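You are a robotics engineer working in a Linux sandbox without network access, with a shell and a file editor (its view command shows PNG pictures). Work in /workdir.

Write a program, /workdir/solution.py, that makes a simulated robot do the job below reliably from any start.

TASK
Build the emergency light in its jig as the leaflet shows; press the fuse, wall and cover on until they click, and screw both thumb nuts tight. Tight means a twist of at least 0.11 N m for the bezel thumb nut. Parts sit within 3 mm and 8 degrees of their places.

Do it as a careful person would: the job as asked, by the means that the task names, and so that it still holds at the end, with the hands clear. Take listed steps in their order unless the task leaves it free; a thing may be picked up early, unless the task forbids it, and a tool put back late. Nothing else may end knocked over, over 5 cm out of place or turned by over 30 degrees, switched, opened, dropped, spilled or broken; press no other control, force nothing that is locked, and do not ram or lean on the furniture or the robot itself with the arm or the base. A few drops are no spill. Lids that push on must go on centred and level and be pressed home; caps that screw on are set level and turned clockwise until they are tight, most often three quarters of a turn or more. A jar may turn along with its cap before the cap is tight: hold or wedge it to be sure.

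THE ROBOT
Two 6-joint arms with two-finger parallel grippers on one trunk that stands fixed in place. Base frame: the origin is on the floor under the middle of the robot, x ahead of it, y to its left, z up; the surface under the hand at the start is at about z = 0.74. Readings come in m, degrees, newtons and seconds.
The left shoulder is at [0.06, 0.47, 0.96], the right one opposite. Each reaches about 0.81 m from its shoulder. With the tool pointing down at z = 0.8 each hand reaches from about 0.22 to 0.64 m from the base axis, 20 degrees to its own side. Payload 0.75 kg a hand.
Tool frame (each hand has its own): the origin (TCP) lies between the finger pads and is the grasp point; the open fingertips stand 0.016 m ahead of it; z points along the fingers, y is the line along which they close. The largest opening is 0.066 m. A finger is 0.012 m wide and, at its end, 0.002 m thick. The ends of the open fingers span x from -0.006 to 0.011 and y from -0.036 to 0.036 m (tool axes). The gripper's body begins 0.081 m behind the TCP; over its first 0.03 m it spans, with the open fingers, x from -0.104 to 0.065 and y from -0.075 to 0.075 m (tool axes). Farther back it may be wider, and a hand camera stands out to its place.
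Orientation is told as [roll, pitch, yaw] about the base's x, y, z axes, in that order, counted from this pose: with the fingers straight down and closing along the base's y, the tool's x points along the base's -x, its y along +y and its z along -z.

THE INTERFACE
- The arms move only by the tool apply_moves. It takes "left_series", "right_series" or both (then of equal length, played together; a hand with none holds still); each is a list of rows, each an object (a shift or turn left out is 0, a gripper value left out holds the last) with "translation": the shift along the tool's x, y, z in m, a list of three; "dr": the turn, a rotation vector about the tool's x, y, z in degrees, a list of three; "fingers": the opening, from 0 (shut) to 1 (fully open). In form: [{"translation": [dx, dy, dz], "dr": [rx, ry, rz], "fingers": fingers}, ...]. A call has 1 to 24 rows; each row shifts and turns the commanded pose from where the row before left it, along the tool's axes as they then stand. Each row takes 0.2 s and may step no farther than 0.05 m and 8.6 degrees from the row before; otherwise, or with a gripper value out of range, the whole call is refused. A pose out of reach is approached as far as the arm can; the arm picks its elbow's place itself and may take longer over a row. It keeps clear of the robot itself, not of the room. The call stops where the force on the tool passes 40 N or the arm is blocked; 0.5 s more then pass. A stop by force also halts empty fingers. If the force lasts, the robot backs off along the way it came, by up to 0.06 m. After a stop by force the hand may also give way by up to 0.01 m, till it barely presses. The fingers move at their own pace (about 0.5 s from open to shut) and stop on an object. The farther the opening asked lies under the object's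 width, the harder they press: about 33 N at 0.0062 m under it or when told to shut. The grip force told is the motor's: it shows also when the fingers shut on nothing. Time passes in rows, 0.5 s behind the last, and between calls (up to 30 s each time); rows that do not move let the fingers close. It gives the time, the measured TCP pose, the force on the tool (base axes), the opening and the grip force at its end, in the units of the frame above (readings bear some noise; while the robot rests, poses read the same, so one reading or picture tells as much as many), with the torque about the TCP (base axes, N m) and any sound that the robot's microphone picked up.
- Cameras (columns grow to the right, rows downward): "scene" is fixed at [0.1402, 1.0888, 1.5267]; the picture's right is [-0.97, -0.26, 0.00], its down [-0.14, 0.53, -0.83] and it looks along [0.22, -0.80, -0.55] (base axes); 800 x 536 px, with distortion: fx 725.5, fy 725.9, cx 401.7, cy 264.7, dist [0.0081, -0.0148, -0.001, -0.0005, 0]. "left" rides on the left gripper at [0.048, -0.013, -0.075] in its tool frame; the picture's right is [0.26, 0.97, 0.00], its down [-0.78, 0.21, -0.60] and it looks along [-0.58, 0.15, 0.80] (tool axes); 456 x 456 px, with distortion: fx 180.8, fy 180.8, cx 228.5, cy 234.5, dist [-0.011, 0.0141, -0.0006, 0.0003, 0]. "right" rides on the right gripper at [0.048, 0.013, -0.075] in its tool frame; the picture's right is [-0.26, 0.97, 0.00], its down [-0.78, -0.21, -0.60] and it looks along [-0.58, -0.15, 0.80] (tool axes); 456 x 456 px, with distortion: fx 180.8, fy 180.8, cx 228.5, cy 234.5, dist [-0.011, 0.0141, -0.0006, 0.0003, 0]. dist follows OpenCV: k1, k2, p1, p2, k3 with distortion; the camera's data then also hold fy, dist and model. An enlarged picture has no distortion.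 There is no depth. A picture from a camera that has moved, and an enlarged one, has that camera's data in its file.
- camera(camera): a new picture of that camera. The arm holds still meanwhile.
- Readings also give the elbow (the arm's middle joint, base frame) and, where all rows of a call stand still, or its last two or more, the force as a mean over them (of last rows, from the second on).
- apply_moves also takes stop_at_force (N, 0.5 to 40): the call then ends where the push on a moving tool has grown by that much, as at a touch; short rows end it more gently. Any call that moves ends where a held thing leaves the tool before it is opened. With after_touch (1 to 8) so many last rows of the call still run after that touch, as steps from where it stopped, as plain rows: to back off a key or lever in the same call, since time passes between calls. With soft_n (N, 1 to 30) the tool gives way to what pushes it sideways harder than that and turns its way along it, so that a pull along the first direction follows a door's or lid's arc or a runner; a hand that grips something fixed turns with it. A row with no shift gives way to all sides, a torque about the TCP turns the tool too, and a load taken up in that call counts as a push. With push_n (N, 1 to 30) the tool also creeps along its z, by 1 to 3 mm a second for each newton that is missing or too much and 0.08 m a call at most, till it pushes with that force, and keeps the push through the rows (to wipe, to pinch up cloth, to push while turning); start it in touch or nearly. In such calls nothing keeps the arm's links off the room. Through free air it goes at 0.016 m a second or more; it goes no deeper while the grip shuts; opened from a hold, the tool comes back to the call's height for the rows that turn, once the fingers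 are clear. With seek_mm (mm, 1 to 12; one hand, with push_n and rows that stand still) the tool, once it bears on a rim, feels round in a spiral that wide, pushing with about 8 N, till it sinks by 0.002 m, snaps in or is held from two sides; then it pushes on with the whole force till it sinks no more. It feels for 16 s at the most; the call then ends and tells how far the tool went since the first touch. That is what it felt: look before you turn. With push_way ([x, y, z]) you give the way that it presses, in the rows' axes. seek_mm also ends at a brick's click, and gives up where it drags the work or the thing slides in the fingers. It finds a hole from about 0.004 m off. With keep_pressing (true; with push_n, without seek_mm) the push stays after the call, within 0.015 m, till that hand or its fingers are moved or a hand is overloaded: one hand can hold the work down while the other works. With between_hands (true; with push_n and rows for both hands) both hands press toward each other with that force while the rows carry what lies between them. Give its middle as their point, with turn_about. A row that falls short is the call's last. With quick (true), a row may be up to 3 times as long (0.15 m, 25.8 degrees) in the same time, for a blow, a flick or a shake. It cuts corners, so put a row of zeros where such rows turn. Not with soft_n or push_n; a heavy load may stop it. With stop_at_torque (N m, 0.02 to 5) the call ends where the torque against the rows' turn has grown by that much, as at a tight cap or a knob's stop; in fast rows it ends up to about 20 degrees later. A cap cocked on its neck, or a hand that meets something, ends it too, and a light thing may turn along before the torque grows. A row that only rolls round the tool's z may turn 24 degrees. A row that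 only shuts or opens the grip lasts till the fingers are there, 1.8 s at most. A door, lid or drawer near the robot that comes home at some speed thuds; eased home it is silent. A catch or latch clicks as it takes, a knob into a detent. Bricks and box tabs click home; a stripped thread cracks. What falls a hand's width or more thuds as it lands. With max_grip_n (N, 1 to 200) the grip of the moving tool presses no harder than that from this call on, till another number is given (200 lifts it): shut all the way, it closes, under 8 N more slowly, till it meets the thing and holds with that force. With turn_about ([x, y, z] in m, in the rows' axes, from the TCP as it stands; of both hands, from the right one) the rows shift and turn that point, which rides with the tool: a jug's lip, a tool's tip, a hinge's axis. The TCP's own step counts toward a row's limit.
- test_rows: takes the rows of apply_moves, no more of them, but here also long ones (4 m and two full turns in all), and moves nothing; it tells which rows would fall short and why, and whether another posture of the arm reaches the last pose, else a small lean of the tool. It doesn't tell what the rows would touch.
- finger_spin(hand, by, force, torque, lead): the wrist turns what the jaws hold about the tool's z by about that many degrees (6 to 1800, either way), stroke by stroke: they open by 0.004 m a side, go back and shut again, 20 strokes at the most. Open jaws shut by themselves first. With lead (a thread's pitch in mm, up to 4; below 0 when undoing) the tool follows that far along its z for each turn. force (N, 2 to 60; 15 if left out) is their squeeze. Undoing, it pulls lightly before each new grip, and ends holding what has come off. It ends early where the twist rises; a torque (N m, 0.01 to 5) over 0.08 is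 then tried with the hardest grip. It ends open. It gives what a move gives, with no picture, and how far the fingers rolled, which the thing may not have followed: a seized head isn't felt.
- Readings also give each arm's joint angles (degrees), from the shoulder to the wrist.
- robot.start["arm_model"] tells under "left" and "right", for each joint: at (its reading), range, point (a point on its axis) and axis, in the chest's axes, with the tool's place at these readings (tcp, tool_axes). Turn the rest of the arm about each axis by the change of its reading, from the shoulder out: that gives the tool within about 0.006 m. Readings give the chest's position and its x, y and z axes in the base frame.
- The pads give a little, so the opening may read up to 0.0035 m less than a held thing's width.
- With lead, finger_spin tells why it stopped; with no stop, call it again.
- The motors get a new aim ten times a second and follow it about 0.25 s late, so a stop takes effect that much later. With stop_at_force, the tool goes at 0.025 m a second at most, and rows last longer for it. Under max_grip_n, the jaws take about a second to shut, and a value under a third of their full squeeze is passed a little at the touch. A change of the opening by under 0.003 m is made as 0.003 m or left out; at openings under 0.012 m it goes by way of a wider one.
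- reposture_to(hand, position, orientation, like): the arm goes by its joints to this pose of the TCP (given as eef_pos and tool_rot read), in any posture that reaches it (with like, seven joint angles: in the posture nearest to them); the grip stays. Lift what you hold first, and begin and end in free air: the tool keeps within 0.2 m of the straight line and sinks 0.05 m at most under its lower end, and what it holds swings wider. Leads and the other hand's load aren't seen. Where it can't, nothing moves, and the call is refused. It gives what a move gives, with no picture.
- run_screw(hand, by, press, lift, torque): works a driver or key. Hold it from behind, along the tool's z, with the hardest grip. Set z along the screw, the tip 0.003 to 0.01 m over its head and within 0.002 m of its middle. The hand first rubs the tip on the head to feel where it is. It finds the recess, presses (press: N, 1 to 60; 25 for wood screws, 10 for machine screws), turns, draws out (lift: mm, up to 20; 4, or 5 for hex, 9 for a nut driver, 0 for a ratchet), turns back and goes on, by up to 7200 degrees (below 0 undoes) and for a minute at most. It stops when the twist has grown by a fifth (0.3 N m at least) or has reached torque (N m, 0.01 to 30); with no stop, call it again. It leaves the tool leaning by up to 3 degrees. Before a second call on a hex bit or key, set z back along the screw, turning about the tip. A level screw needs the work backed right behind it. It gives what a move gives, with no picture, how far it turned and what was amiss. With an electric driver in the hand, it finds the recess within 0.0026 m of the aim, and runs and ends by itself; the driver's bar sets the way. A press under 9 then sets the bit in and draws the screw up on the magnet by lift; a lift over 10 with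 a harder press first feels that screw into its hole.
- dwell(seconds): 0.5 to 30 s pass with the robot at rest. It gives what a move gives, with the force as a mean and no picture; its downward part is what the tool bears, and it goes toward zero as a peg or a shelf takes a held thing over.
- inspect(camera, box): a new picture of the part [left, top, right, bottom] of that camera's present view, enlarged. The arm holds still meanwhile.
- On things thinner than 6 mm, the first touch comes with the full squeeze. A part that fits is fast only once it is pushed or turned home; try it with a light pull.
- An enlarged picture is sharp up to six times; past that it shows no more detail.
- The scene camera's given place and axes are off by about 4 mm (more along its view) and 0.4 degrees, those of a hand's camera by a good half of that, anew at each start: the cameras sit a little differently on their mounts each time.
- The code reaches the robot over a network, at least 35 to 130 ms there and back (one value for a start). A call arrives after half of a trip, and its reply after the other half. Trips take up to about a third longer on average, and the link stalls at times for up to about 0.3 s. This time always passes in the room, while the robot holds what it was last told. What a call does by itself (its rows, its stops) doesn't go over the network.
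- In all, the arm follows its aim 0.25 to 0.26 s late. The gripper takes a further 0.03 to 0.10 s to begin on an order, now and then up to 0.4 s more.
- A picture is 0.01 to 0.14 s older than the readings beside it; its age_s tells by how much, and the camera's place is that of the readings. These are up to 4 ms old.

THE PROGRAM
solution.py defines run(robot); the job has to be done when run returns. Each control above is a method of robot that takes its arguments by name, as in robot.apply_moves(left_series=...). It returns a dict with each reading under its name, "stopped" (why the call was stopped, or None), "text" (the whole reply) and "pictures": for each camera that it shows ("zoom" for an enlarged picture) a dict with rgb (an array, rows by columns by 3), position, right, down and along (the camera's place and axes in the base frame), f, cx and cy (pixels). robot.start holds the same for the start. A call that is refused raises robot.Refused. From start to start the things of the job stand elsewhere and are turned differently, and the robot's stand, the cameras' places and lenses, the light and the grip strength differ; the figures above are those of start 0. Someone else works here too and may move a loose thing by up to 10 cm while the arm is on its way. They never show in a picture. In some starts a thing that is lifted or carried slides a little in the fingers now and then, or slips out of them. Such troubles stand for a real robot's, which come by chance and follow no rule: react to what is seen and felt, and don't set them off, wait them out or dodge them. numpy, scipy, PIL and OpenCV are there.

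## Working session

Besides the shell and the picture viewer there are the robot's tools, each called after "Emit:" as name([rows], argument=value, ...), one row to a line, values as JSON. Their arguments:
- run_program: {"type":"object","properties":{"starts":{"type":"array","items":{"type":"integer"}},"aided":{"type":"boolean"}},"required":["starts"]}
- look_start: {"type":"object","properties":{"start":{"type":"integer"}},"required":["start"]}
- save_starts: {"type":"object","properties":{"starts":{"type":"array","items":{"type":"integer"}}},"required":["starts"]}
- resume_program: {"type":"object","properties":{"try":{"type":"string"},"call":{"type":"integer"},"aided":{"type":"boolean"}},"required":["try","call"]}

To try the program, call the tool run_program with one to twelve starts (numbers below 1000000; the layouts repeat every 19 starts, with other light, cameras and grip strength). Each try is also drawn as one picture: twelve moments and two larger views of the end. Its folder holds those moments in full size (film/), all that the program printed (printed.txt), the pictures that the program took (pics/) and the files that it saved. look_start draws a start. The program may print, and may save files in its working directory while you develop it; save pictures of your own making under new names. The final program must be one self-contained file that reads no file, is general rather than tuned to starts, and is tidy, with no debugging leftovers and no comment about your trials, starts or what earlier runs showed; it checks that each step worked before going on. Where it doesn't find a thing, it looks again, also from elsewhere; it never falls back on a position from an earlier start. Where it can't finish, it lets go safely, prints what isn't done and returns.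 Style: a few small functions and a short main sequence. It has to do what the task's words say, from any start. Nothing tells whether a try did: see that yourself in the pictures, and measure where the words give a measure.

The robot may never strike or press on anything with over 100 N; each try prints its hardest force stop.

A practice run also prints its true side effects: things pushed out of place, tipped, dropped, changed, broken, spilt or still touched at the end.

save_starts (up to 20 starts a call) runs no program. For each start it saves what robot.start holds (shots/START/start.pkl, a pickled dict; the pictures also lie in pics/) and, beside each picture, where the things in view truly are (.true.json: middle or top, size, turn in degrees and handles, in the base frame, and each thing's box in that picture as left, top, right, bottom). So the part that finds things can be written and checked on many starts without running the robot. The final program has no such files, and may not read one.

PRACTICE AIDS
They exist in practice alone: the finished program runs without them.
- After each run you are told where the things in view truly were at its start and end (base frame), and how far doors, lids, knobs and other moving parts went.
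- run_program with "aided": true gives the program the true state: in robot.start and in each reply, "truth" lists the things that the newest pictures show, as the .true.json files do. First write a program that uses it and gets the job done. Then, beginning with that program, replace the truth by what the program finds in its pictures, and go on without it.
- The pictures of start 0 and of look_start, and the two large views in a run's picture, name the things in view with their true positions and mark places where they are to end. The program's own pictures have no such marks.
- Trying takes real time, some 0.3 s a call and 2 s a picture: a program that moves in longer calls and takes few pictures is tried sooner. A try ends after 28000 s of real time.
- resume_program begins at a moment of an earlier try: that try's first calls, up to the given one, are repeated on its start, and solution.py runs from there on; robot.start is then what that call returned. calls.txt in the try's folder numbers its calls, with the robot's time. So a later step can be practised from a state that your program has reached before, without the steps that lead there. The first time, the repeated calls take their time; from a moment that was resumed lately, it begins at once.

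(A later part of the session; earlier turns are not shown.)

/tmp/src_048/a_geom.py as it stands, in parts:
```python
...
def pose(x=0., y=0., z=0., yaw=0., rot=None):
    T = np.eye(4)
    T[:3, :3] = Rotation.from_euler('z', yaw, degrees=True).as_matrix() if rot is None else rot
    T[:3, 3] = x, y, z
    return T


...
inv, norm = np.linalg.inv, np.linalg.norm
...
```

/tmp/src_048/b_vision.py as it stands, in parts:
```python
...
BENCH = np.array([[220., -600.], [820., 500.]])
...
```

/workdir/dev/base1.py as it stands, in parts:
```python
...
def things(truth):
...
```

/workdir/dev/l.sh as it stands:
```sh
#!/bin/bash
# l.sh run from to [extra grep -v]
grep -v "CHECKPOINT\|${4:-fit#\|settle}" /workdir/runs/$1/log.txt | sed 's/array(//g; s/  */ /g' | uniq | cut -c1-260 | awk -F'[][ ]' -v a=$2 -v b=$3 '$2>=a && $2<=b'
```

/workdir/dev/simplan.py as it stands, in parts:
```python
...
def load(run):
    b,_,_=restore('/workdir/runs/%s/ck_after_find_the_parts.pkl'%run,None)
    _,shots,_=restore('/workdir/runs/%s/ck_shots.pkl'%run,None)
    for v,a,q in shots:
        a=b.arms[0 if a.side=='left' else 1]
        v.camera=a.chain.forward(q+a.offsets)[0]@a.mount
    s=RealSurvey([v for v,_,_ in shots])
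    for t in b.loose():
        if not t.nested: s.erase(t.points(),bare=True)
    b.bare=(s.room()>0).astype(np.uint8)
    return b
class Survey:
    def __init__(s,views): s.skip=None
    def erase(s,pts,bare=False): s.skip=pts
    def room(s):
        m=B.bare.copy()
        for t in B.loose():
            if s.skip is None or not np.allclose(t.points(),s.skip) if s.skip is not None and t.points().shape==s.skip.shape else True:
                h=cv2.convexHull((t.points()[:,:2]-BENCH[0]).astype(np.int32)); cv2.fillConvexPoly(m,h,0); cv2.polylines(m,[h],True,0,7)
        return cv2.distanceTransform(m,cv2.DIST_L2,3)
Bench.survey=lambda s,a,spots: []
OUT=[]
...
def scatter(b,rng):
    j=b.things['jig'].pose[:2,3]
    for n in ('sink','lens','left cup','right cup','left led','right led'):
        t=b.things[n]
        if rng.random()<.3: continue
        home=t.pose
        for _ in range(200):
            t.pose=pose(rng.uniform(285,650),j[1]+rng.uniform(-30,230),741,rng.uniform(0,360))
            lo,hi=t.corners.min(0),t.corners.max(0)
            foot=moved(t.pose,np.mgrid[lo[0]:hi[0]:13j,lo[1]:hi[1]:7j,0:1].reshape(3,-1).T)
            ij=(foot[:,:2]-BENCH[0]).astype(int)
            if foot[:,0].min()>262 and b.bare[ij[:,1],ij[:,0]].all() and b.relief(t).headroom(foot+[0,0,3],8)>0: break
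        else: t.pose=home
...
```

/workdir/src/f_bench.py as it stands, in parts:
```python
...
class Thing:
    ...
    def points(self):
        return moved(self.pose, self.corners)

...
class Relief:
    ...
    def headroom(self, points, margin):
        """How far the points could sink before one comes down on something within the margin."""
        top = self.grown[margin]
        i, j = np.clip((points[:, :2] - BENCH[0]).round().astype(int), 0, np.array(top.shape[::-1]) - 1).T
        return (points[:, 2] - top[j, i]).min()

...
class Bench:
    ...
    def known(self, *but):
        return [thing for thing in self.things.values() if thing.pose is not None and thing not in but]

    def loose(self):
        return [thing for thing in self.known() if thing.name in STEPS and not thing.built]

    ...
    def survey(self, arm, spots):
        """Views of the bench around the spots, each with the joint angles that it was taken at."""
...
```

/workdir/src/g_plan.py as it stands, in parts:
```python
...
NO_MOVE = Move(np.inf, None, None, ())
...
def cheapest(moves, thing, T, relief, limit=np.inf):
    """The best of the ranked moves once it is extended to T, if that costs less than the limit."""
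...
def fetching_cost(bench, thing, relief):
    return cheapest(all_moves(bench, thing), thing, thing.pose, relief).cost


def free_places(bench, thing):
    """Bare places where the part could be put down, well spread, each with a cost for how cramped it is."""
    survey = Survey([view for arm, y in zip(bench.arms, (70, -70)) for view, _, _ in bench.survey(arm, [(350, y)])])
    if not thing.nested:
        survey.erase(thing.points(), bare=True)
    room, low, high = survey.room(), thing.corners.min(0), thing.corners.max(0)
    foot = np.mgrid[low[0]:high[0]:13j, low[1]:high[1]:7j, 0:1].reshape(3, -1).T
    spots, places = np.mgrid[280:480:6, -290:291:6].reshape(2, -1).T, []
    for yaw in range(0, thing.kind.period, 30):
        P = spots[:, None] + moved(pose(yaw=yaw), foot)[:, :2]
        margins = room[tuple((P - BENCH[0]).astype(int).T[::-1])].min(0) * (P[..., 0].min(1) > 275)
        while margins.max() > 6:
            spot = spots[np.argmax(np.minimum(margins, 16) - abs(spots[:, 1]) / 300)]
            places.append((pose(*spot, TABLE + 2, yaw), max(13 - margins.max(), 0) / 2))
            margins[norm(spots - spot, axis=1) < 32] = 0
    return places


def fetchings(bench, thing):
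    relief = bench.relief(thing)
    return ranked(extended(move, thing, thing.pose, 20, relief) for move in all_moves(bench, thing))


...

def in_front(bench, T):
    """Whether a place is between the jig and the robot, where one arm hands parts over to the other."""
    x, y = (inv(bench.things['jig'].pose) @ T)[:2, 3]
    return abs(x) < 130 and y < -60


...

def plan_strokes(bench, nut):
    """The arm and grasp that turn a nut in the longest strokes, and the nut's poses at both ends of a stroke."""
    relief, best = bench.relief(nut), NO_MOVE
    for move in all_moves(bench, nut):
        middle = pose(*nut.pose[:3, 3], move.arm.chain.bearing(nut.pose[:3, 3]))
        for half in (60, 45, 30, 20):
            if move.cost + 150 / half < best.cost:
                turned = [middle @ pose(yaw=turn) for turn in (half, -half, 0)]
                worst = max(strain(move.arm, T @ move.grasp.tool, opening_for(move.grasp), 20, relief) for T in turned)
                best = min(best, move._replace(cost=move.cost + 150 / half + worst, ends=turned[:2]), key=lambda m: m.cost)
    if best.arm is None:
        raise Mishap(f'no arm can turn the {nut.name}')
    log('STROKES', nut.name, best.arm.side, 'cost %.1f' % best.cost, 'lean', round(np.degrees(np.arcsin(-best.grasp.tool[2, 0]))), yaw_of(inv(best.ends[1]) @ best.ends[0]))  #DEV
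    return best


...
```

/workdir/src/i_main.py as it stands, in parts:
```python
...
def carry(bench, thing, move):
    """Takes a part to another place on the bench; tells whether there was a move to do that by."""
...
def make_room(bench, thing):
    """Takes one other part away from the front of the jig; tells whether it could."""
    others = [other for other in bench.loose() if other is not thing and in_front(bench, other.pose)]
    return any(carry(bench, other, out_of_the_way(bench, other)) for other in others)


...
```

View /tmp/w/sc.png

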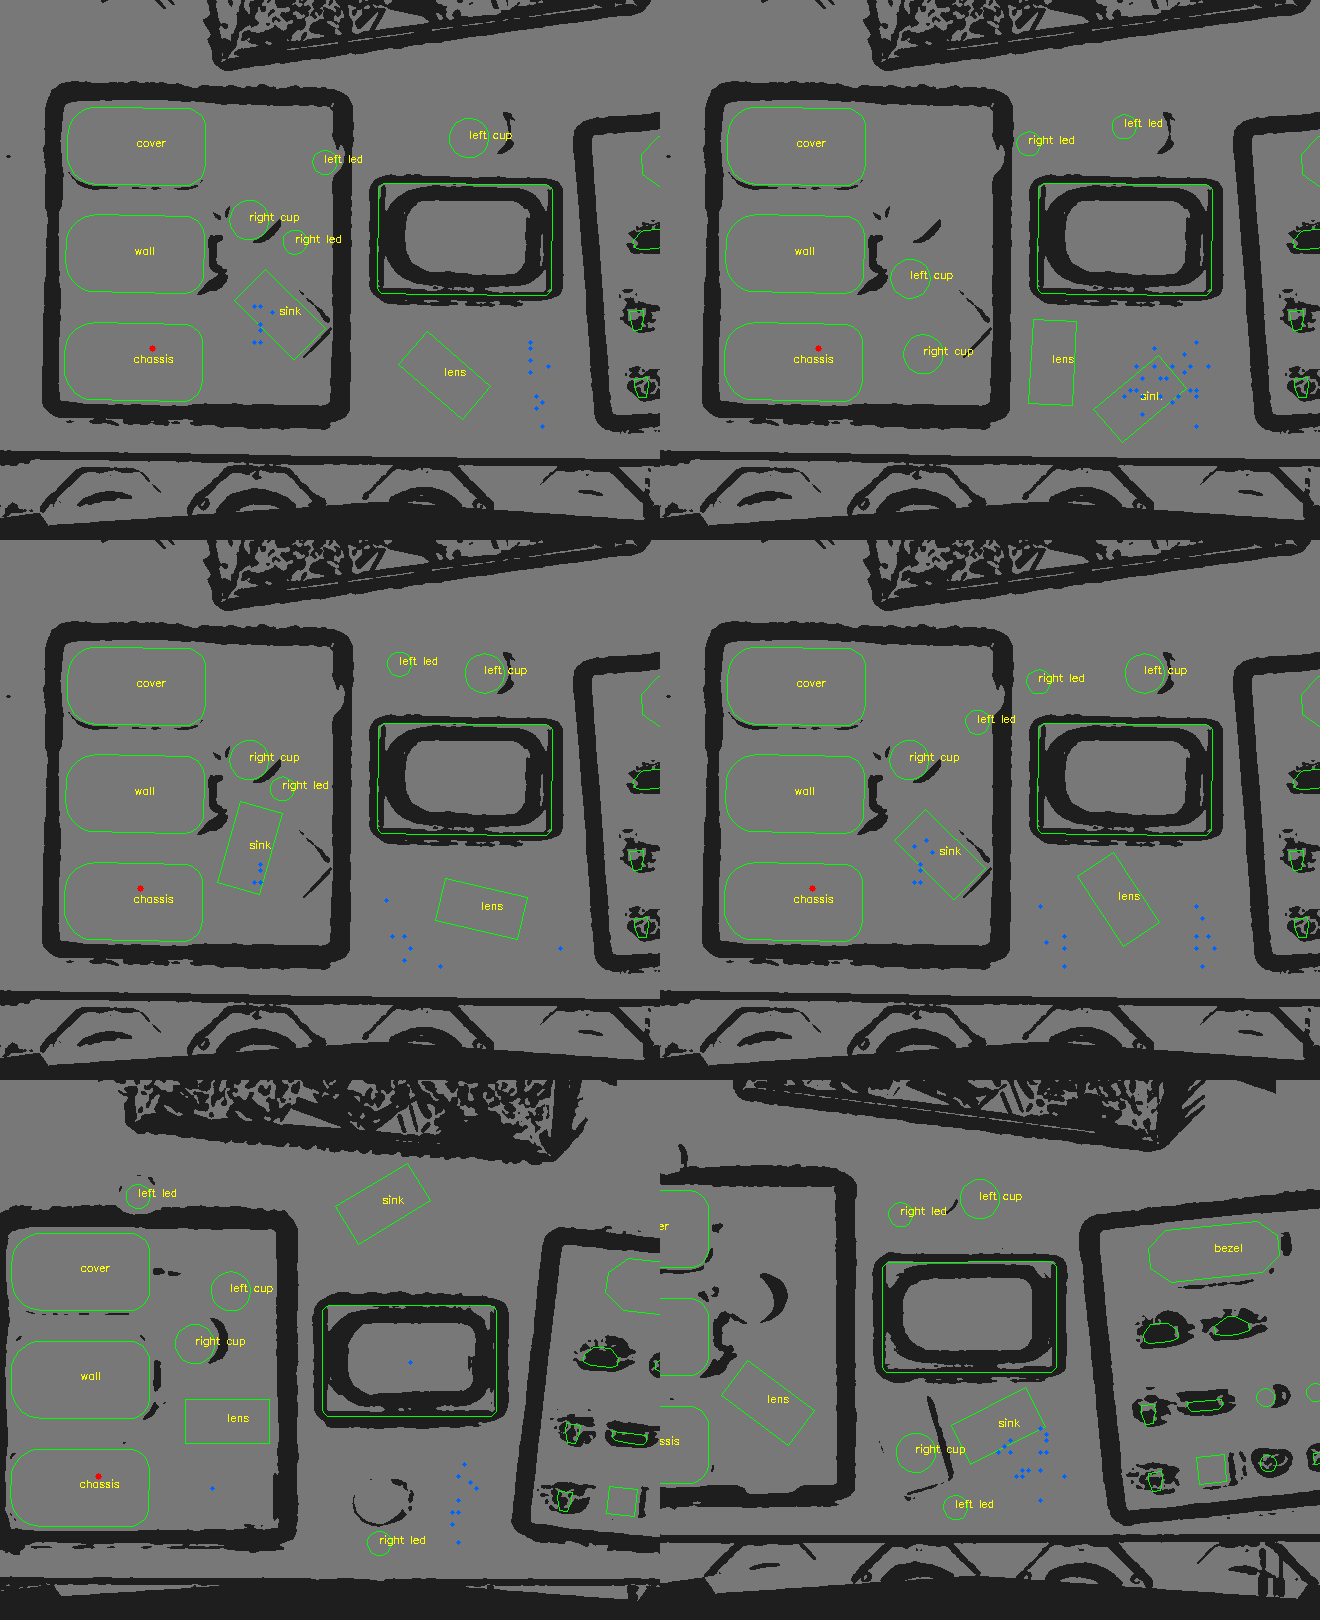

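```bash
cd /workdir && pkill -f simplan.py; python - <<'EOF'
p='src/g_plan.py'; s=open(p).read()
s=s.replace('''        survey.erase(thing.points(), bare=True)
    room, low, high''','''        survey.erase(thing.points(), bare=True)
    for other in bench.known(thing, bench.things['nests'], bench.things['leaflet']):
        survey.erase(other.points())
    front = max(bench.things['jig'].pose[0, 3] - 210, 275)
    room, low, high''').replace("(P[..., 0].min(1) > 275)","(P[..., 0].min(1) > front)")
a=s.index('def in_front('); b=s.index('def plan_strokes')
s=s[:a]+'''def hindrance(bench, T):
    """How much a part at T is in the way in front of the jig, where one arm hands parts over to the other."""
    x, y = (inv(bench.things['jig'].pose) @ T)[:2, 3]
    return max(140 - abs(x), 0) / 5 * (y < -60)


def out_of_the_way(bench, thing):
    """The best move to a bare place where the part is less of a hindrance."""
    relief, fetching, best, price = bench.relief(thing), fetchings(bench, thing), NO_MOVE, hindrance(bench, thing.pose) - 2
    for place, cramped in free_places(bench, thing):
        extra = cramped / 2 + hindrance(bench, place)
        move = cheapest(fetching, thing, place, relief, price - extra)
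        if move.arm:
            best, price = move, move.cost + extra
    return best


'''+s[b:]
open(p,'w').write(s)
p='src/i_main.py'; s=open(p).read()
s=s.replace('''    others = [other for other in bench.loose() if other is not thing and in_front(bench, other.pose)]
    return any(carry(bench, other, out_of_the_way(bench, other)) for other in others)''','''    return any(carry(bench, other, out_of_the_way(bench, other))
               for other in bench.loose() if other is not thing and hindrance(bench, other.pose) > 4)''')
open(p,'w').write(s)
p='dev/simplan.py'; s=open(p).read()
a=s.index('class Survey:'); b=s.index('Bench.survey=')
s=s[:a]+'''class Survey:
    def __init__(s,views): s.m=B.bare.copy()
    def erase(s,pts,bare=False):
        if not bare:
            h=cv2.convexHull((pts[:,:2]-BENCH[0]).astype(np.int32)); cv2.fillConvexPoly(s.m,h,0); cv2.polylines(s.m,[h],True,0,7)
    def room(s):
        return cv2.distanceTransform(s.m,cv2.DIST_L2,3)
'''+s[b:]
s=s.replace("s.erase(t.points(),bare=True)\n    b.bare","s.erase(t.points(),16,bare=True)\n    b.bare")
s=s.replace("b.relief(t).headroom(foot+[0,0,3],8)>0: break","b.relief(t).headroom(foot+[0,0,3],8)>0 and fetching_cost(b,t,b.relief(t))<12: break")
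open(p,'w').write(s)
EOF
export OMP_NUM_THREADS=1 OPENBLAS_NUM_THREADS=1
(timeout 570 python dev/simplan.py 048_start72 2:9 > /tmp/simA.txt 2>&1 &) ; timeout 570 python dev/simplan.py 048_start72 9:16 > /tmp/simB.txt 2>&1; sleep 5; cat /tmp/simA.txt /tmp/simB.txt
```

```text
048_start72 2 [ 521. -135.] True 85s lens(376,-107)>L(406,94)6 chassis(397,196)>L(364,-110)2 wall(505,195)>L(364,-110)2 cover(613,193)>L(364,-110)4 right led(619,66)>L(382,-80)3 right cup(539,80)>L(340,-56)1 lens(406,94)>L(346,-80)1
048_start72 3 [ 521. -135.] True 58s right cup(395,-88)>L(400,94)1 lens(351,-148)>R(394,-218)1 chassis(397,196)>L(358,-104)2 left cup(626,-154)>R(394,154)4 wall(505,195)>L(358,-104)2 cover(613,193)>L(358,-104)4 left led(588,29)>L(382,-80)3
048_start72 4 [ 521. -135.] True 53s lens(384,-114)>R(394,-218)1 chassis(397,196)>L(358,-104)2 left cup(621,-139)>R(394,100)2 wall(505,195)>L(358,-104)2 cover(613,193)>L(358,-104)4 left led(597,5)>L(346,-140)4 right cup(539,80)>L(340,-56)1
048_start72 5 [ 521. -135.] True 47s left cup(410,-130)>R(388,88)1 chassis(397,196)>L(358,-176)5 left led(605,-119)>R(430,-218)2 wall(505,195)>L(358,-176)5 cover(613,193)>L(358,-176)7 right led(619,66)>L(334,-116)3 right cup(555,33)>L(340,-128)2
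048_start72 6 [ 521. -135.] True 54s chassis(397,196)>L(394,-176)8 left cup(609,-121)>R(478,70)2 wall(505,195)>L(394,-176)6 cover(613,193)>L(394,-176)9 right led(607,77)>L(334,-116)2 right cup(558,33)>L(340,-128)2
048_start72 9 [ 521. -135.] False 21s left led(416,-50)>L(388,82)1 right led(370,-150)>R(376,22)1 lens(409,-97)>R(394,-224)1 FAIL no arm can bring the chassis to its place
048_start72 10 [ 521. -135.] True 56s chassis(397,196)>L(406,136)1 right led(644,-43)>R(334,-50)6 chassis!7 wall(505,195)>L(406,148)1 cover(613,193)>L(436,172)5 cover!7 sink!8 left led(597,5)>L(358,-152)4
048_start72 11 [ 521. -135.] True 50s left led(405,-39)>L(388,82)1 right led(354,-164)>R(376,22)1 left cup(403,-151)>R(334,-236)1 chassis(397,196)>L(352,-116)2 wall(505,195)>L(352,-116)2 cover(613,193)>L(352,-116)4
048_start72 12 [ 521. -135.] False 9s sink(350,-118)>R(394,-218)2 FAIL no arm can bring the chassis to its place
048_start72 13 [ 521. -135.] True 53s lens(400,-128)>R(394,-218)1 chassis(397,196)>L(358,-104)2 right led(618,-48)>R(430,-50)4 left cup(626,-154)>R(394,100)2 wall(505,195)>L(358,-104)2 cover(613,193)>L(358,-104)4 left led(577,12)>L(382,-80)3 right cup(539,80)>L(340,-56)1
048_start72 14 [ 521. -135.] True 81s left cup(413,-121)>R(430,-224)1 chassis(397,196)>L(352,-170)5 wall(505,195)>L(352,-170)4 cover(613,193)>L(352,-170)6 sink(478,63)>L(424,130)1 left led(597,5)>L(346,-146)4 right led(619,66)>L(334,-116)3
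048_start72 15 [ 521. -135.] True 42s left led(326,-78)>L(400,94)1 right led(403,-56)>R(388,28)1 lens(373,-134)>R(394,-218)1 chassis(397,196)>L(358,-104)2 left cup(626,-154)>R(394,148)4 wall(505,195)>L(358,-104)2 cover(613,193)>L(358,-104)4 sink(476,56)>L(346,-80)1 right cup(574,51)>L(340,-56)2
```

```bash
cd /workdir && cat /tmp/simA.txt | tail -2; dev/l.sh 048_start70 420 560 'settle\|TEXT' | cut -c1-200 | grep -v "fit#.*work" | head -90
```

```text
048_start72 5 [ 521. -135.] True 47s left cup(410,-130)>R(388,88)1 chassis(397,196)>L(358,-176)5 left led(605,-119)>R(430,-218)2 wall(505,195)>L(358,-176)5 cover(613,193)>L(358,-176)7 right led(619,66)>L(334,-116)3 right cup(555,33)>L(340,-128)2
048_start72 6 [ 521. -135.] True 54s chassis(397,196)>L(394,-176)8 left cup(609,-121)>R(478,70)2 wall(505,195)>L(394,-176)6 cover(613,193)>L(394,-176)9 right led(607,77)>L(334,-116)2 right cup(558,33)>L(340,-128)2
[421 678] fit#172 seated cover m=0.74 n=498 d=[-0.41 0.14 0.03 0.52 -0.56 -0.67]
[421 678] seated [(0.74, [-0.41, 0.14, 0.03, 0.52, -0.56, -0.67])), (0.7, [ 0.05, 0.03, 0.5 , 0.02, 0.43, -0.8 ])), (0.68, [ 0.22, 0.06, 0.45, 0.02, 0.38, -0.8 ]))]
[421 678] truth None None
[421 678] RESULT cover [-0.41 0.14 0.03 0.52 -0.56 -0.67] True
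[421 678] PLAN sink right cost 2.1 direct 2.1 lean 25 grasp [0. 0. 8.61] 180 to [479.17 -78.97 825.14] -91 stretch [561, 521]
[425 692] fit#173 sink m=0.82 n=719 d=[-1.1 -0.48 -0.21 -0.04 -0.09 0.25]
[427 694] fit#174 sink m=0.82 n=990 d=[ 0.27 -0.31 0.08 -0.07 -0.06 -0.04]
[428 696] down 62 [ 1.28 -0.25 0.5 -0.13 -0.17 -0.15]
[432 699] fit#175 sink m=0.77 n=1003 d=[ 0.01 0.11 0.14 -0.04 -0.02 -0. ]
[433 701] gripped sink gap 43.2 width 44 slip [-1.76 -0.26 -2.48 -0.27 -0.14 -0.21] 33.1
[437 707] fit#177 held sink m=0.70 n=655 d=[-0.02 0.24 0.19 -0.14 -0.06 0.46]
[437 707] held [0.7, 0.7, 0.7]
[440 711] fit#179 held sink m=0.71 n=711 d=[ 0.01 0.03 0.08 -0. 0.02 -0.03]
[440 711] held [0.71, 0.72, 0.72]
[442 716] at [ 1.17 1.27 2.35 0.1 -0.15 0.1 ] [-6.7, -5.1, 3.4]
[442 716] ROCK
[442 716] at [ 1.17 1.27 2.35 0.1 -0.15 0.1 ] [-6.7, -5.1, 3.4]
[443 722] at [ 0.16 0.58 2.39 -0.27 0.33 0.11] [3.5, 1.8, 5.2]
[445 723] fit#181 held sink m=0.71 n=747 d=[-0.01 0. -0. -0.04 0.02 0.02]
[445 723] held [0.71, 0.71, 0.71]
[447 729] at [ 0.44 0.87 2.16 0.6 0.04 -0.29] [-8.8, -6.6, 7.5]
[447 729] ROCK
[447 729] at [ 0.44 0.87 2.16 0.6 0.04 -0.29] [-8.8, -6.6, 7.5]
[448 734] at [-0.21 0.39 1.99 0.22 0.51 0.22] [-4.9, -2.4, 5.3]
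[450 736] fit#183 held sink m=0.71 n=739 d=[-0.08 -0.02 -0.04 0.12 0.03 0.01]
[450 736] held [0.71, 0.71, 0.71]
[452 742] at [ 0.51 1.31 2.24 0.68 -0.51 -0.08] [0.5, -0.5, 6.7]
[452 742] ROCK
[452 742] at [ 0.51 1.31 2.24 0.68 -0.51 -0.08] [0.5, -0.5, 6.7]
[453 747] at [ 0.19 1.1 2.06 0.21 -0.13 0.2 ] [0.9, -0.1, 7.8]
[455 748] fit#185 held sink m=0.72 n=729 d=[ 0.11 0.01 0.02 -0.12 -0.37 0.01]
[455 748] held [0.72, 0.72, 0.71]
[457 754] at [-0.08 1.06 1.73 0.41 -0.26 0.07] [-6.4, -4.5, 6.3]
[457 754] ROCK
[457 754] at [-0.08 1.06 1.73 0.41 -0.26 0.07] [-6.4, -4.5, 6.3]
[458 760] at [-0.74 0.6 1.68 0.12 0.02 0.4 ] [5.4, 3.8, 7.5]
[460 761] fit#187 held sink m=0.71 n=746 d=[-0.02 -0.03 -0.03 0.03 -0.02 0.03]
[460 761] held [0.71, 0.71, 0.71]
[462 767] at [ 0.44 1.3 1.65 0.74 -0.21 0.11] [-6.7, -5.6, 5.1]
[462 767] ROCK
[462 767] at [ 0.44 1.3 1.65 0.74 -0.21 0.11] [-6.7, -5.6, 5.1]
[463 772] at [ 0.42 0.9 1.39 0.35 -0.01 0.1 ] [1.7, 1.1, 6.0]
[465 774] fit#189 held sink m=0.72 n=738 d=[ 0.13 -0.01 -0. -0.13 -0.44 0.01]
[465 774] held [0.72, 0.72, 0.71]
[467 780] at [ 0.29 1.47 1.82 0.55 -0.56 0.09] [-5.2, -4.5, 5.3]
[467 780] ROCK
[467 780] at [ 0.29 1.47 1.82 0.55 -0.56 0.09] [-5.2, -4.5, 5.3]
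[468 785] at [ 0.07 1.15 1.44 0.08 -0.08 0.02] [0.1, 1.1, 5.7]
[468 785] MISHAP the sink does not go in
[474 794] fit#190 held sink m=0.77 n=997 d=[-0.02 -0.02 -0.01 -0. -0.03 0.03]
[474 794] held [0.77, 0.77, 0.77]
[480 802] fit#191 sink m=0.83 n=780 d=[-0.33 -0.37 -0.41 -0.01 -0.12 0.03]
[480 802] PLAN sink right cost 2.1 direct 2.1 lean 25 grasp [0. 0. 8.61] 0 to [479.2 -80.95 826.4 ] 89 stretch [565, 520]
[482 806] fit#192 sink m=0.83 n=729 d=[-0.18 0.22 -0.15 0.01 0.04 0.01]
[484 808] fit#193 sink m=0.83 n=978 d=[ 0.14 -0.06 0.26 0.03 0.04 -0.01]
[487 812] down 62 [-0.35 -1.37 -0.51 -0.51 0.11 0.1 ]
[491 815] fit#194 sink m=0.76 n=1005 d=[-0.14 -0.22 0.31 0.05 0. 0.02]
[492 817] gripped sink gap 43.2 width 44 slip [-1.04 -1.54 -2.02 0.12 0.04 -0.19] 33.5
[496 824] fit#196 held sink m=0.71 n=661 d=[-0.11 -0.29 0.09 -0.04 0.15 0.1 ]
[496 824] held [0.71, 0.71, 0.71]
[500 828] fit#198 held sink m=0.73 n=752 d=[ 0.03 -0.05 0.02 -0.15 -0.01 -0.04]
[500 828] held [0.73, 0.73, 0.73]
[502 834] at [0.14 0.52 0.92 0.32 0.07 0.01] [-5.8, -3.6, 3.7]
[502 834] INSERT sink 0.9224334585231873 attempt 0
[506 838] fit#200 seated sink m=0.78 n=748 d=[-0.69 0.34 0.15 -0.45 -0.37 0.18]
[506 838] seated [(0.78, [-0.69, 0.34, 0.15, -0.45, -0.37, 0.18])), (0.78, [-0.7 , 0.31, 0.15, -0.6 , -0.37, 0.19])), (0.79, [-0.96, 0.4 , -0.08, -0.34, -0.18, 0.2 ]))]
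[506 838] truth None None
[506 838] RESULT sink [-0.69 0.34 0.15 -0.45 -0.37 0.18] False
[506 838] PLAN left led left cost 3.5 direct 3.5 lean 35 grasp [0. 0. 9.37] 0 to [479.39 -59.91 841.51] -76 stretch [527, 571]
[509 849] fit#201 left led m=0.83 n=326 d=[ 0.89 0.06 0.06 0.12 -0.34 -0.16]
[511 851] fit#202 left led m=0.80 n=563 d=[-0.04 0.36 0.21 0.05 -0.16 -0.6 ]
[514 854] down 42 [-0.63 0.36 -0.94 0.02 0.23 0.2 ]
[515 854] fit#203 left led m=0.84 n=554 d=[-0.1 -0.32 -0.09 0.02 0.05 -0.46]
[516 856] gripped left led gap 22.4 width 24 slip [-0.99 -0.18 -0.33 0.31 -0.12 0.57] 33.2
[520 862] fit#205 held left led m=0.74 n=217 d=[-0.24 0.21 0.08 -0.01 0.74 -0.01]
[520 862] held [0.74, 0.74, 0.74]
[524 866] fit#207 held left led m=0.76 n=370 d=[ 0.38 0.02 0.03 -0.08 -0.48 -0.02]
[524 866] held [0.76, 0.76, 0.79]
[526 872] at [ 1.43 1.97 2.78 -0.28 -0.38 0.18] [7.9, -7.8, -2.5]
[526 872] ROCK
[526 872] at [ 1.43 1.97 2.78 -0.28 -0.38 0.18] [7.9, -7.8, -2.5]
[527 877] at [ 0.41 1.48 1.69 0.05 -0.09 -0.03] [-2.5, 2.3, 6.0]
[529 878] fit#209 held left led m=0.75 n=393 d=[ 0.7 0.07 -0.1 -0.13 0.78 -0.02]
[529 878] held [0.75, 0.76, 0.8]
[531 884] at [ 1.95 -0.1 2.37 -0.2 -0.49 0.03] [13.9, -14.3, -3.0]
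[531 884] ROCK
[531 884] at [ 1.95 -0.1 2.37 -0.2 -0.49 0.03] [13.9, -14.3, -3.0]
[532 890] at [0.84 1.32 1.59 0.41 0.16 0.06] [3.8, -2.7, 7.6]
[534 891] fit#211 held left led m=0.76 n=332 d=[ 0.52 0.06 -0.28 -0.04 0.78 -0.03]
[534 891] held [0.76, 0.77, 0.81]
```

```bash
cd /workdir && cat /tmp/simA.txt | tail -2 | cut -c1-250; dev/l.sh 048_start70 535 580 'settle\|TEXT\|fit#' | cut -c1-200 | grep -v " held " | uniq | head -30; echo ==== 73;  dev/l.sh 048_start73 445 480 'settle\|TEXT' | cut -c1-200 | head -20; echo ==== 75; dev/l.sh 048_start75 505 545 'settle\|TEXT\|fit#' | cut -c1-220 | head -30;  echo ==== 80; dev/l.sh 048_start80 545 580 'settle\|TEXT\|fit#' | cut -c1-220 | head -30
```

```text
048_start72 5 [ 521. -135.] True 47s left cup(410,-130)>R(388,88)1 chassis(397,196)>L(358,-176)5 left led(605,-119)>R(430,-218)2 wall(505,195)>L(358,-176)5 cover(613,193)>L(358,-176)7 right led(619,66)>L(334,-116)3 right cup(555,33)>L(340,-128)2
048_start72 6 [ 521. -135.] True 54s chassis(397,196)>L(394,-176)8 left cup(609,-121)>R(478,70)2 wall(505,195)>L(394,-176)6 cover(613,193)>L(394,-176)9 right led(607,77)>L(334,-116)2 right cup(558,33)>L(340,-128)2
[536 897] at [ 1.68 1.86 1.59 -0.52 -0.29 0.67] [15.8, -14.3, -3.7]
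[536 897] ROCK
[536 897] at [ 1.68 1.86 1.59 -0.52 -0.29 0.67] [15.8, -14.3, -3.7]
[537 902] at [ 1.74 1.86 1.49 -0.23 0.07 0.61] [-4.5, 4.1, 6.8]
[538 904] at [ 1.78 0.25 1.59 -0.46 -0.44 0.4 ] [6.7, -7.2, -3.3]
[539 906] at [ 1.87 0.68 1.39 -0.41 -0.33 0.63] [4.4, -4.1, 9.0]
[539 906] INSERT left led 1.3913513259579986 attempt 2
[543 909] seated [(0.84, [-0.08, -0.11, -0.56, -0.13, 0.49, -0.01])), (0.85, [ 0.03, -0.05, -0.73, -0.18, 0.68, -0.03])), (0.85, [-0.15, -0.13, -0.6 , -0.23, 0.83, 0.68]))]
[543 909] truth None None
[543 909] RESULT left led [-0.08 -0.11 -0.56 -0.13 0.49 -0.01] False
[551 926] PLAN right led left cost 5.5 direct 5.5 lean 40 grasp [0. 0. 9.71] 0 to [ 478.53 -100.34 841.54] -76 stretch [499, 586]
[559 938] down 42 [-2.19 0.65 -0.79 0.28 0.15 -0.26]
[562 941] gripped right led gap 22.3 width 24 slip [-0.7 -0.71 -0.44 0.55 0.06 -0. ] 33.0
[572 957] at [ 0.47 -0.85 5.13 -0.46 -0.23 0.13] [-2.2, 1.6, -3.8]
[572 957] ROCK
[572 957] at [ 0.47 -0.85 5.13 -0.46 -0.23 0.13] [-2.2, 1.6, -3.8]
[573 962] at [2.11 3.42 1.58 0.49 0.37 0.16] [-11.9, 13.2, 3.5]
[577 969] at [-0.08 0.13 2.21 -0.49 -0.44 0.38] [6.3, -8.0, -5.0]
[577 969] ROCK
[577 969] at [-0.08 0.13 2.21 -0.49 -0.44 0.38] [6.3, -8.0, -5.0]
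[578 974] at [ 0.22 -0.07 1.6 -0.23 0.25 0.75] [-5.3, 7.0, 5.7]
==== 73
[447 733] fit#174 left led m=0.84 n=371 d=[ 0.84 0.89 -0.62 0.17 -0.06 -0.41]
[449 735] fit#175 left led m=0.85 n=650 d=[ 0.22 -0.11 0.34 0.01 -0.09 -0.03]
[452 739] down 42 [-0.5 -1.22 0.37 -0.29 -0.15 0.07]
[456 742] fit#176 left led m=0.82 n=589 d=[ 1.36 -0.12 0.83 -0.05 0.12 0.18]
[457 744] gripped left led gap 0.0 width 24 slip [-2.16 0.67 0.03 -0.37 0.07 -0.57] 26.0
[457 744] MISHAP the fingers missed the left led
[467 757] fit#177 left led m=0.65 n=175 d=[ 0.22 -0.64 -0.63 -0.08 0. -0.55]
[467 757] fit#178 left led m=0.64 n=102 d=[ 0.25 -0.42 -0.16 -0.04 -0.02 0.24]
[467 757] fit#179 left led m=0.36 n=102 d=[-1.35 1.35 -0.48 -0.01 0.01 -1.2 ]
[467 757] fit#180 left led m=0.35 n=125 d=[ 1.25 1.87 -1.68 0.01 -0.02 0.65]
[467 757] fit#181 left led m=0.24 n=130 d=[-7.22 -5.51 -1.46 0. -0.05 0.97]
[467 757] locate left led [(0.65, 0.84, 544.0, 38.0, 741.0), (0.36, 0.17, 544.0, 14.0, 742.0), (0.24, 0.08, 434.0, 104.0, 742.0)]
[467 757] PLAN left led left cost 4.2 direct 4.2 lean 30 grasp [0. 0. 9.] 0 to [ 422.82 -109.24 842.07] -75 stretch [544, 590]
[469 764] fit#182 left led m=0.78 n=363 d=[-0.04 0.3 0.99 0.02 -0.21 -0.07]
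[471 766] fit#183 left led m=0.79 n=582 d=[ 0.59 -0.14 0. 0.08 -0.14 -0.32]
[472 768] down 42 [-0.59 -0.51 3.21 -0.07 -0.14 -0.31]
[476 771] fit#184 left led m=0.78 n=567 d=[ 0.82 0.26 0.39 -0.01 -0.09 -0.06]
[477 772] gripped left led gap 22.4 width 24 slip [ 2.15 0.58 1.84 0.19 0.31 -0.84] 33.1
==== 75
[508 810] gripped left cup gap 37.0 width 38 slip [ 0.94 0.03 -0.49 0.05 0.3 0.03] 33.3
[512 816] held [0.89, 0.89, 0.89]
[514 819] held [0.91, 0.91, 0.91]
[516 825] at [ 1.34 0.15 8.99 0.3 -0.32 -0.11] [7.3, -7.6, -1.8]
[517 829] at [ 1.63 -1.38 0.33 -0.32 0.03 -0.05] [12.2, -11.2, 0.8]
[517 829] INSERT left cup 0.33416845993542665 attempt 0
[521 833] seated [(0.23, [ 0.37, -0.2 , 0.02, 0.26, 0.75, 0. ])), (0.53, [ 0.9 , 0.28, 6.52, -3.13, 2.76, -0.11])), (0.91, [ 2.21, 1.77, 2.33, -4.87, 5.88, -0.31]))]
[521 833] truth None None
[521 833] RESULT left cup [ 2.21 1.77 2.33 -4.87 5.88 -0.31] False
[521 833] MISHAP the left cup does not sit in its place
[526 839] seated [(0.25, [ 0.17, -0.08, 0.1 , 0.28, 0.16, 0.01])), (0.42, [ 0.04, 0.03, 5.09, -0.3 , 0.71, 0.05])), (0.77, [ 1.83, 1.72, 1.98, -4.87, 5.67, -0.55]))]
[526 839] truth None None
[526 839] RESULT left cup [ 1.83 1.72 1.98 -4.87 5.67 -0.55] False
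[529 847] seated [(0.3, [ 0.19, 0.1 , 0.11, -0.21, 0.3 , -0.01])), (0.37, [ 0.24, 0.65, 2.17, -2.28, 0.5 , -0.09])), (0.86, [ 2.83, 1.11, 3.8 , -5.12, 6.05, -0.84]))]
[529 847] truth None None
[529 847] RESULT left cup [ 2.83 1.11 3.8 -5.12 6.05 -0.84] False
[529 847] PLAN left cup left cost 1.3 direct 1.3 lean 25 grasp [ 0. 0. 12.11] 0 to [476.68 47.85 840.67] -74 stretch [550, 525]
[535 861] down 56 [ 1.38 1.02 0.03 0.16 -0.05 0.16]
[540 866] gripped left cup gap 37.0 width 38 slip [ 0.23 0. -2.53 0.25 0.63 0.11] 32.9
[544 871] held [0.83, 0.83, 0.83]
==== 80
[546 832] held [0.3, 0.37, 0.29]
[551 838] held [0.41, 0.41, 0.44]
[553 844] at [-3.05 -1.92 -2.25 -0.63 0.24 0.07] [-9.9, -10.5, -0.5]
[553 844] INSERT lens -2.2521654174109926 attempt 0
[557 848] seated [(0.33, [ 1.07, -0.53, 0.2 , 0.97, 0.19, 0.52])), (0.41, [ 1.17, -1.14, 2.4 , 0.91, 2.26, 1.05])), (0.6, [ 5.54, -2.18, -4.09, 0.84, -1.98, 0.61]))]
[557 848] truth None None
[557 848] RESULT lens [ 5.54 -2.18 -4.09 0.84 -1.98 0.61] False
[557 848] MISHAP the lens does not sit in its place
[562 854] seated [(0.52, [-0.47, -0.57, -0.51, 0.71, -1.71, -0.18])), (0.59, [-0.76, -1.7 , 2.74, 1. , -1.27, 0.12])), (0.62, [ 5.35, -1.58, -6.14, 0.89, 0.05, 0.3 ]))]
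[562 854] truth None None
[562 854] RESULT lens [-0.76 -1.7 2.74 1. -1.27 0.12] False
[565 862] seated [(0.35, [-0.24, -0.19, -0.33, 0.59, 0.43, 0.52])), (0.43, [-0.08, 0.1 , -0.33, 4.43, 0.7 , 0.83])), (0.58, [ 4. , -2.16, 3.52, -1.6 , 0.57, 0.74]))]
[565 862] truth None None
[565 862] RESULT lens [ 4. -2.16 3.52 -1.6 0.57 0.74] False
[565 862] PLAN lens right cost 1.0 direct 1.0 lean 15 grasp [0. 0. 6.29] 0 to [423.99 -28.6 862.33] 90 stretch [545, 545]
[573 877] down 61.7 [ 1.13 0.99 1.83 0.05 -0.3 -0.03]
[578 882] gripped lens gap 42.9 width 43.7 slip [1.26 0.14 0.73 0.04 0.12 0.26] 32.9
```

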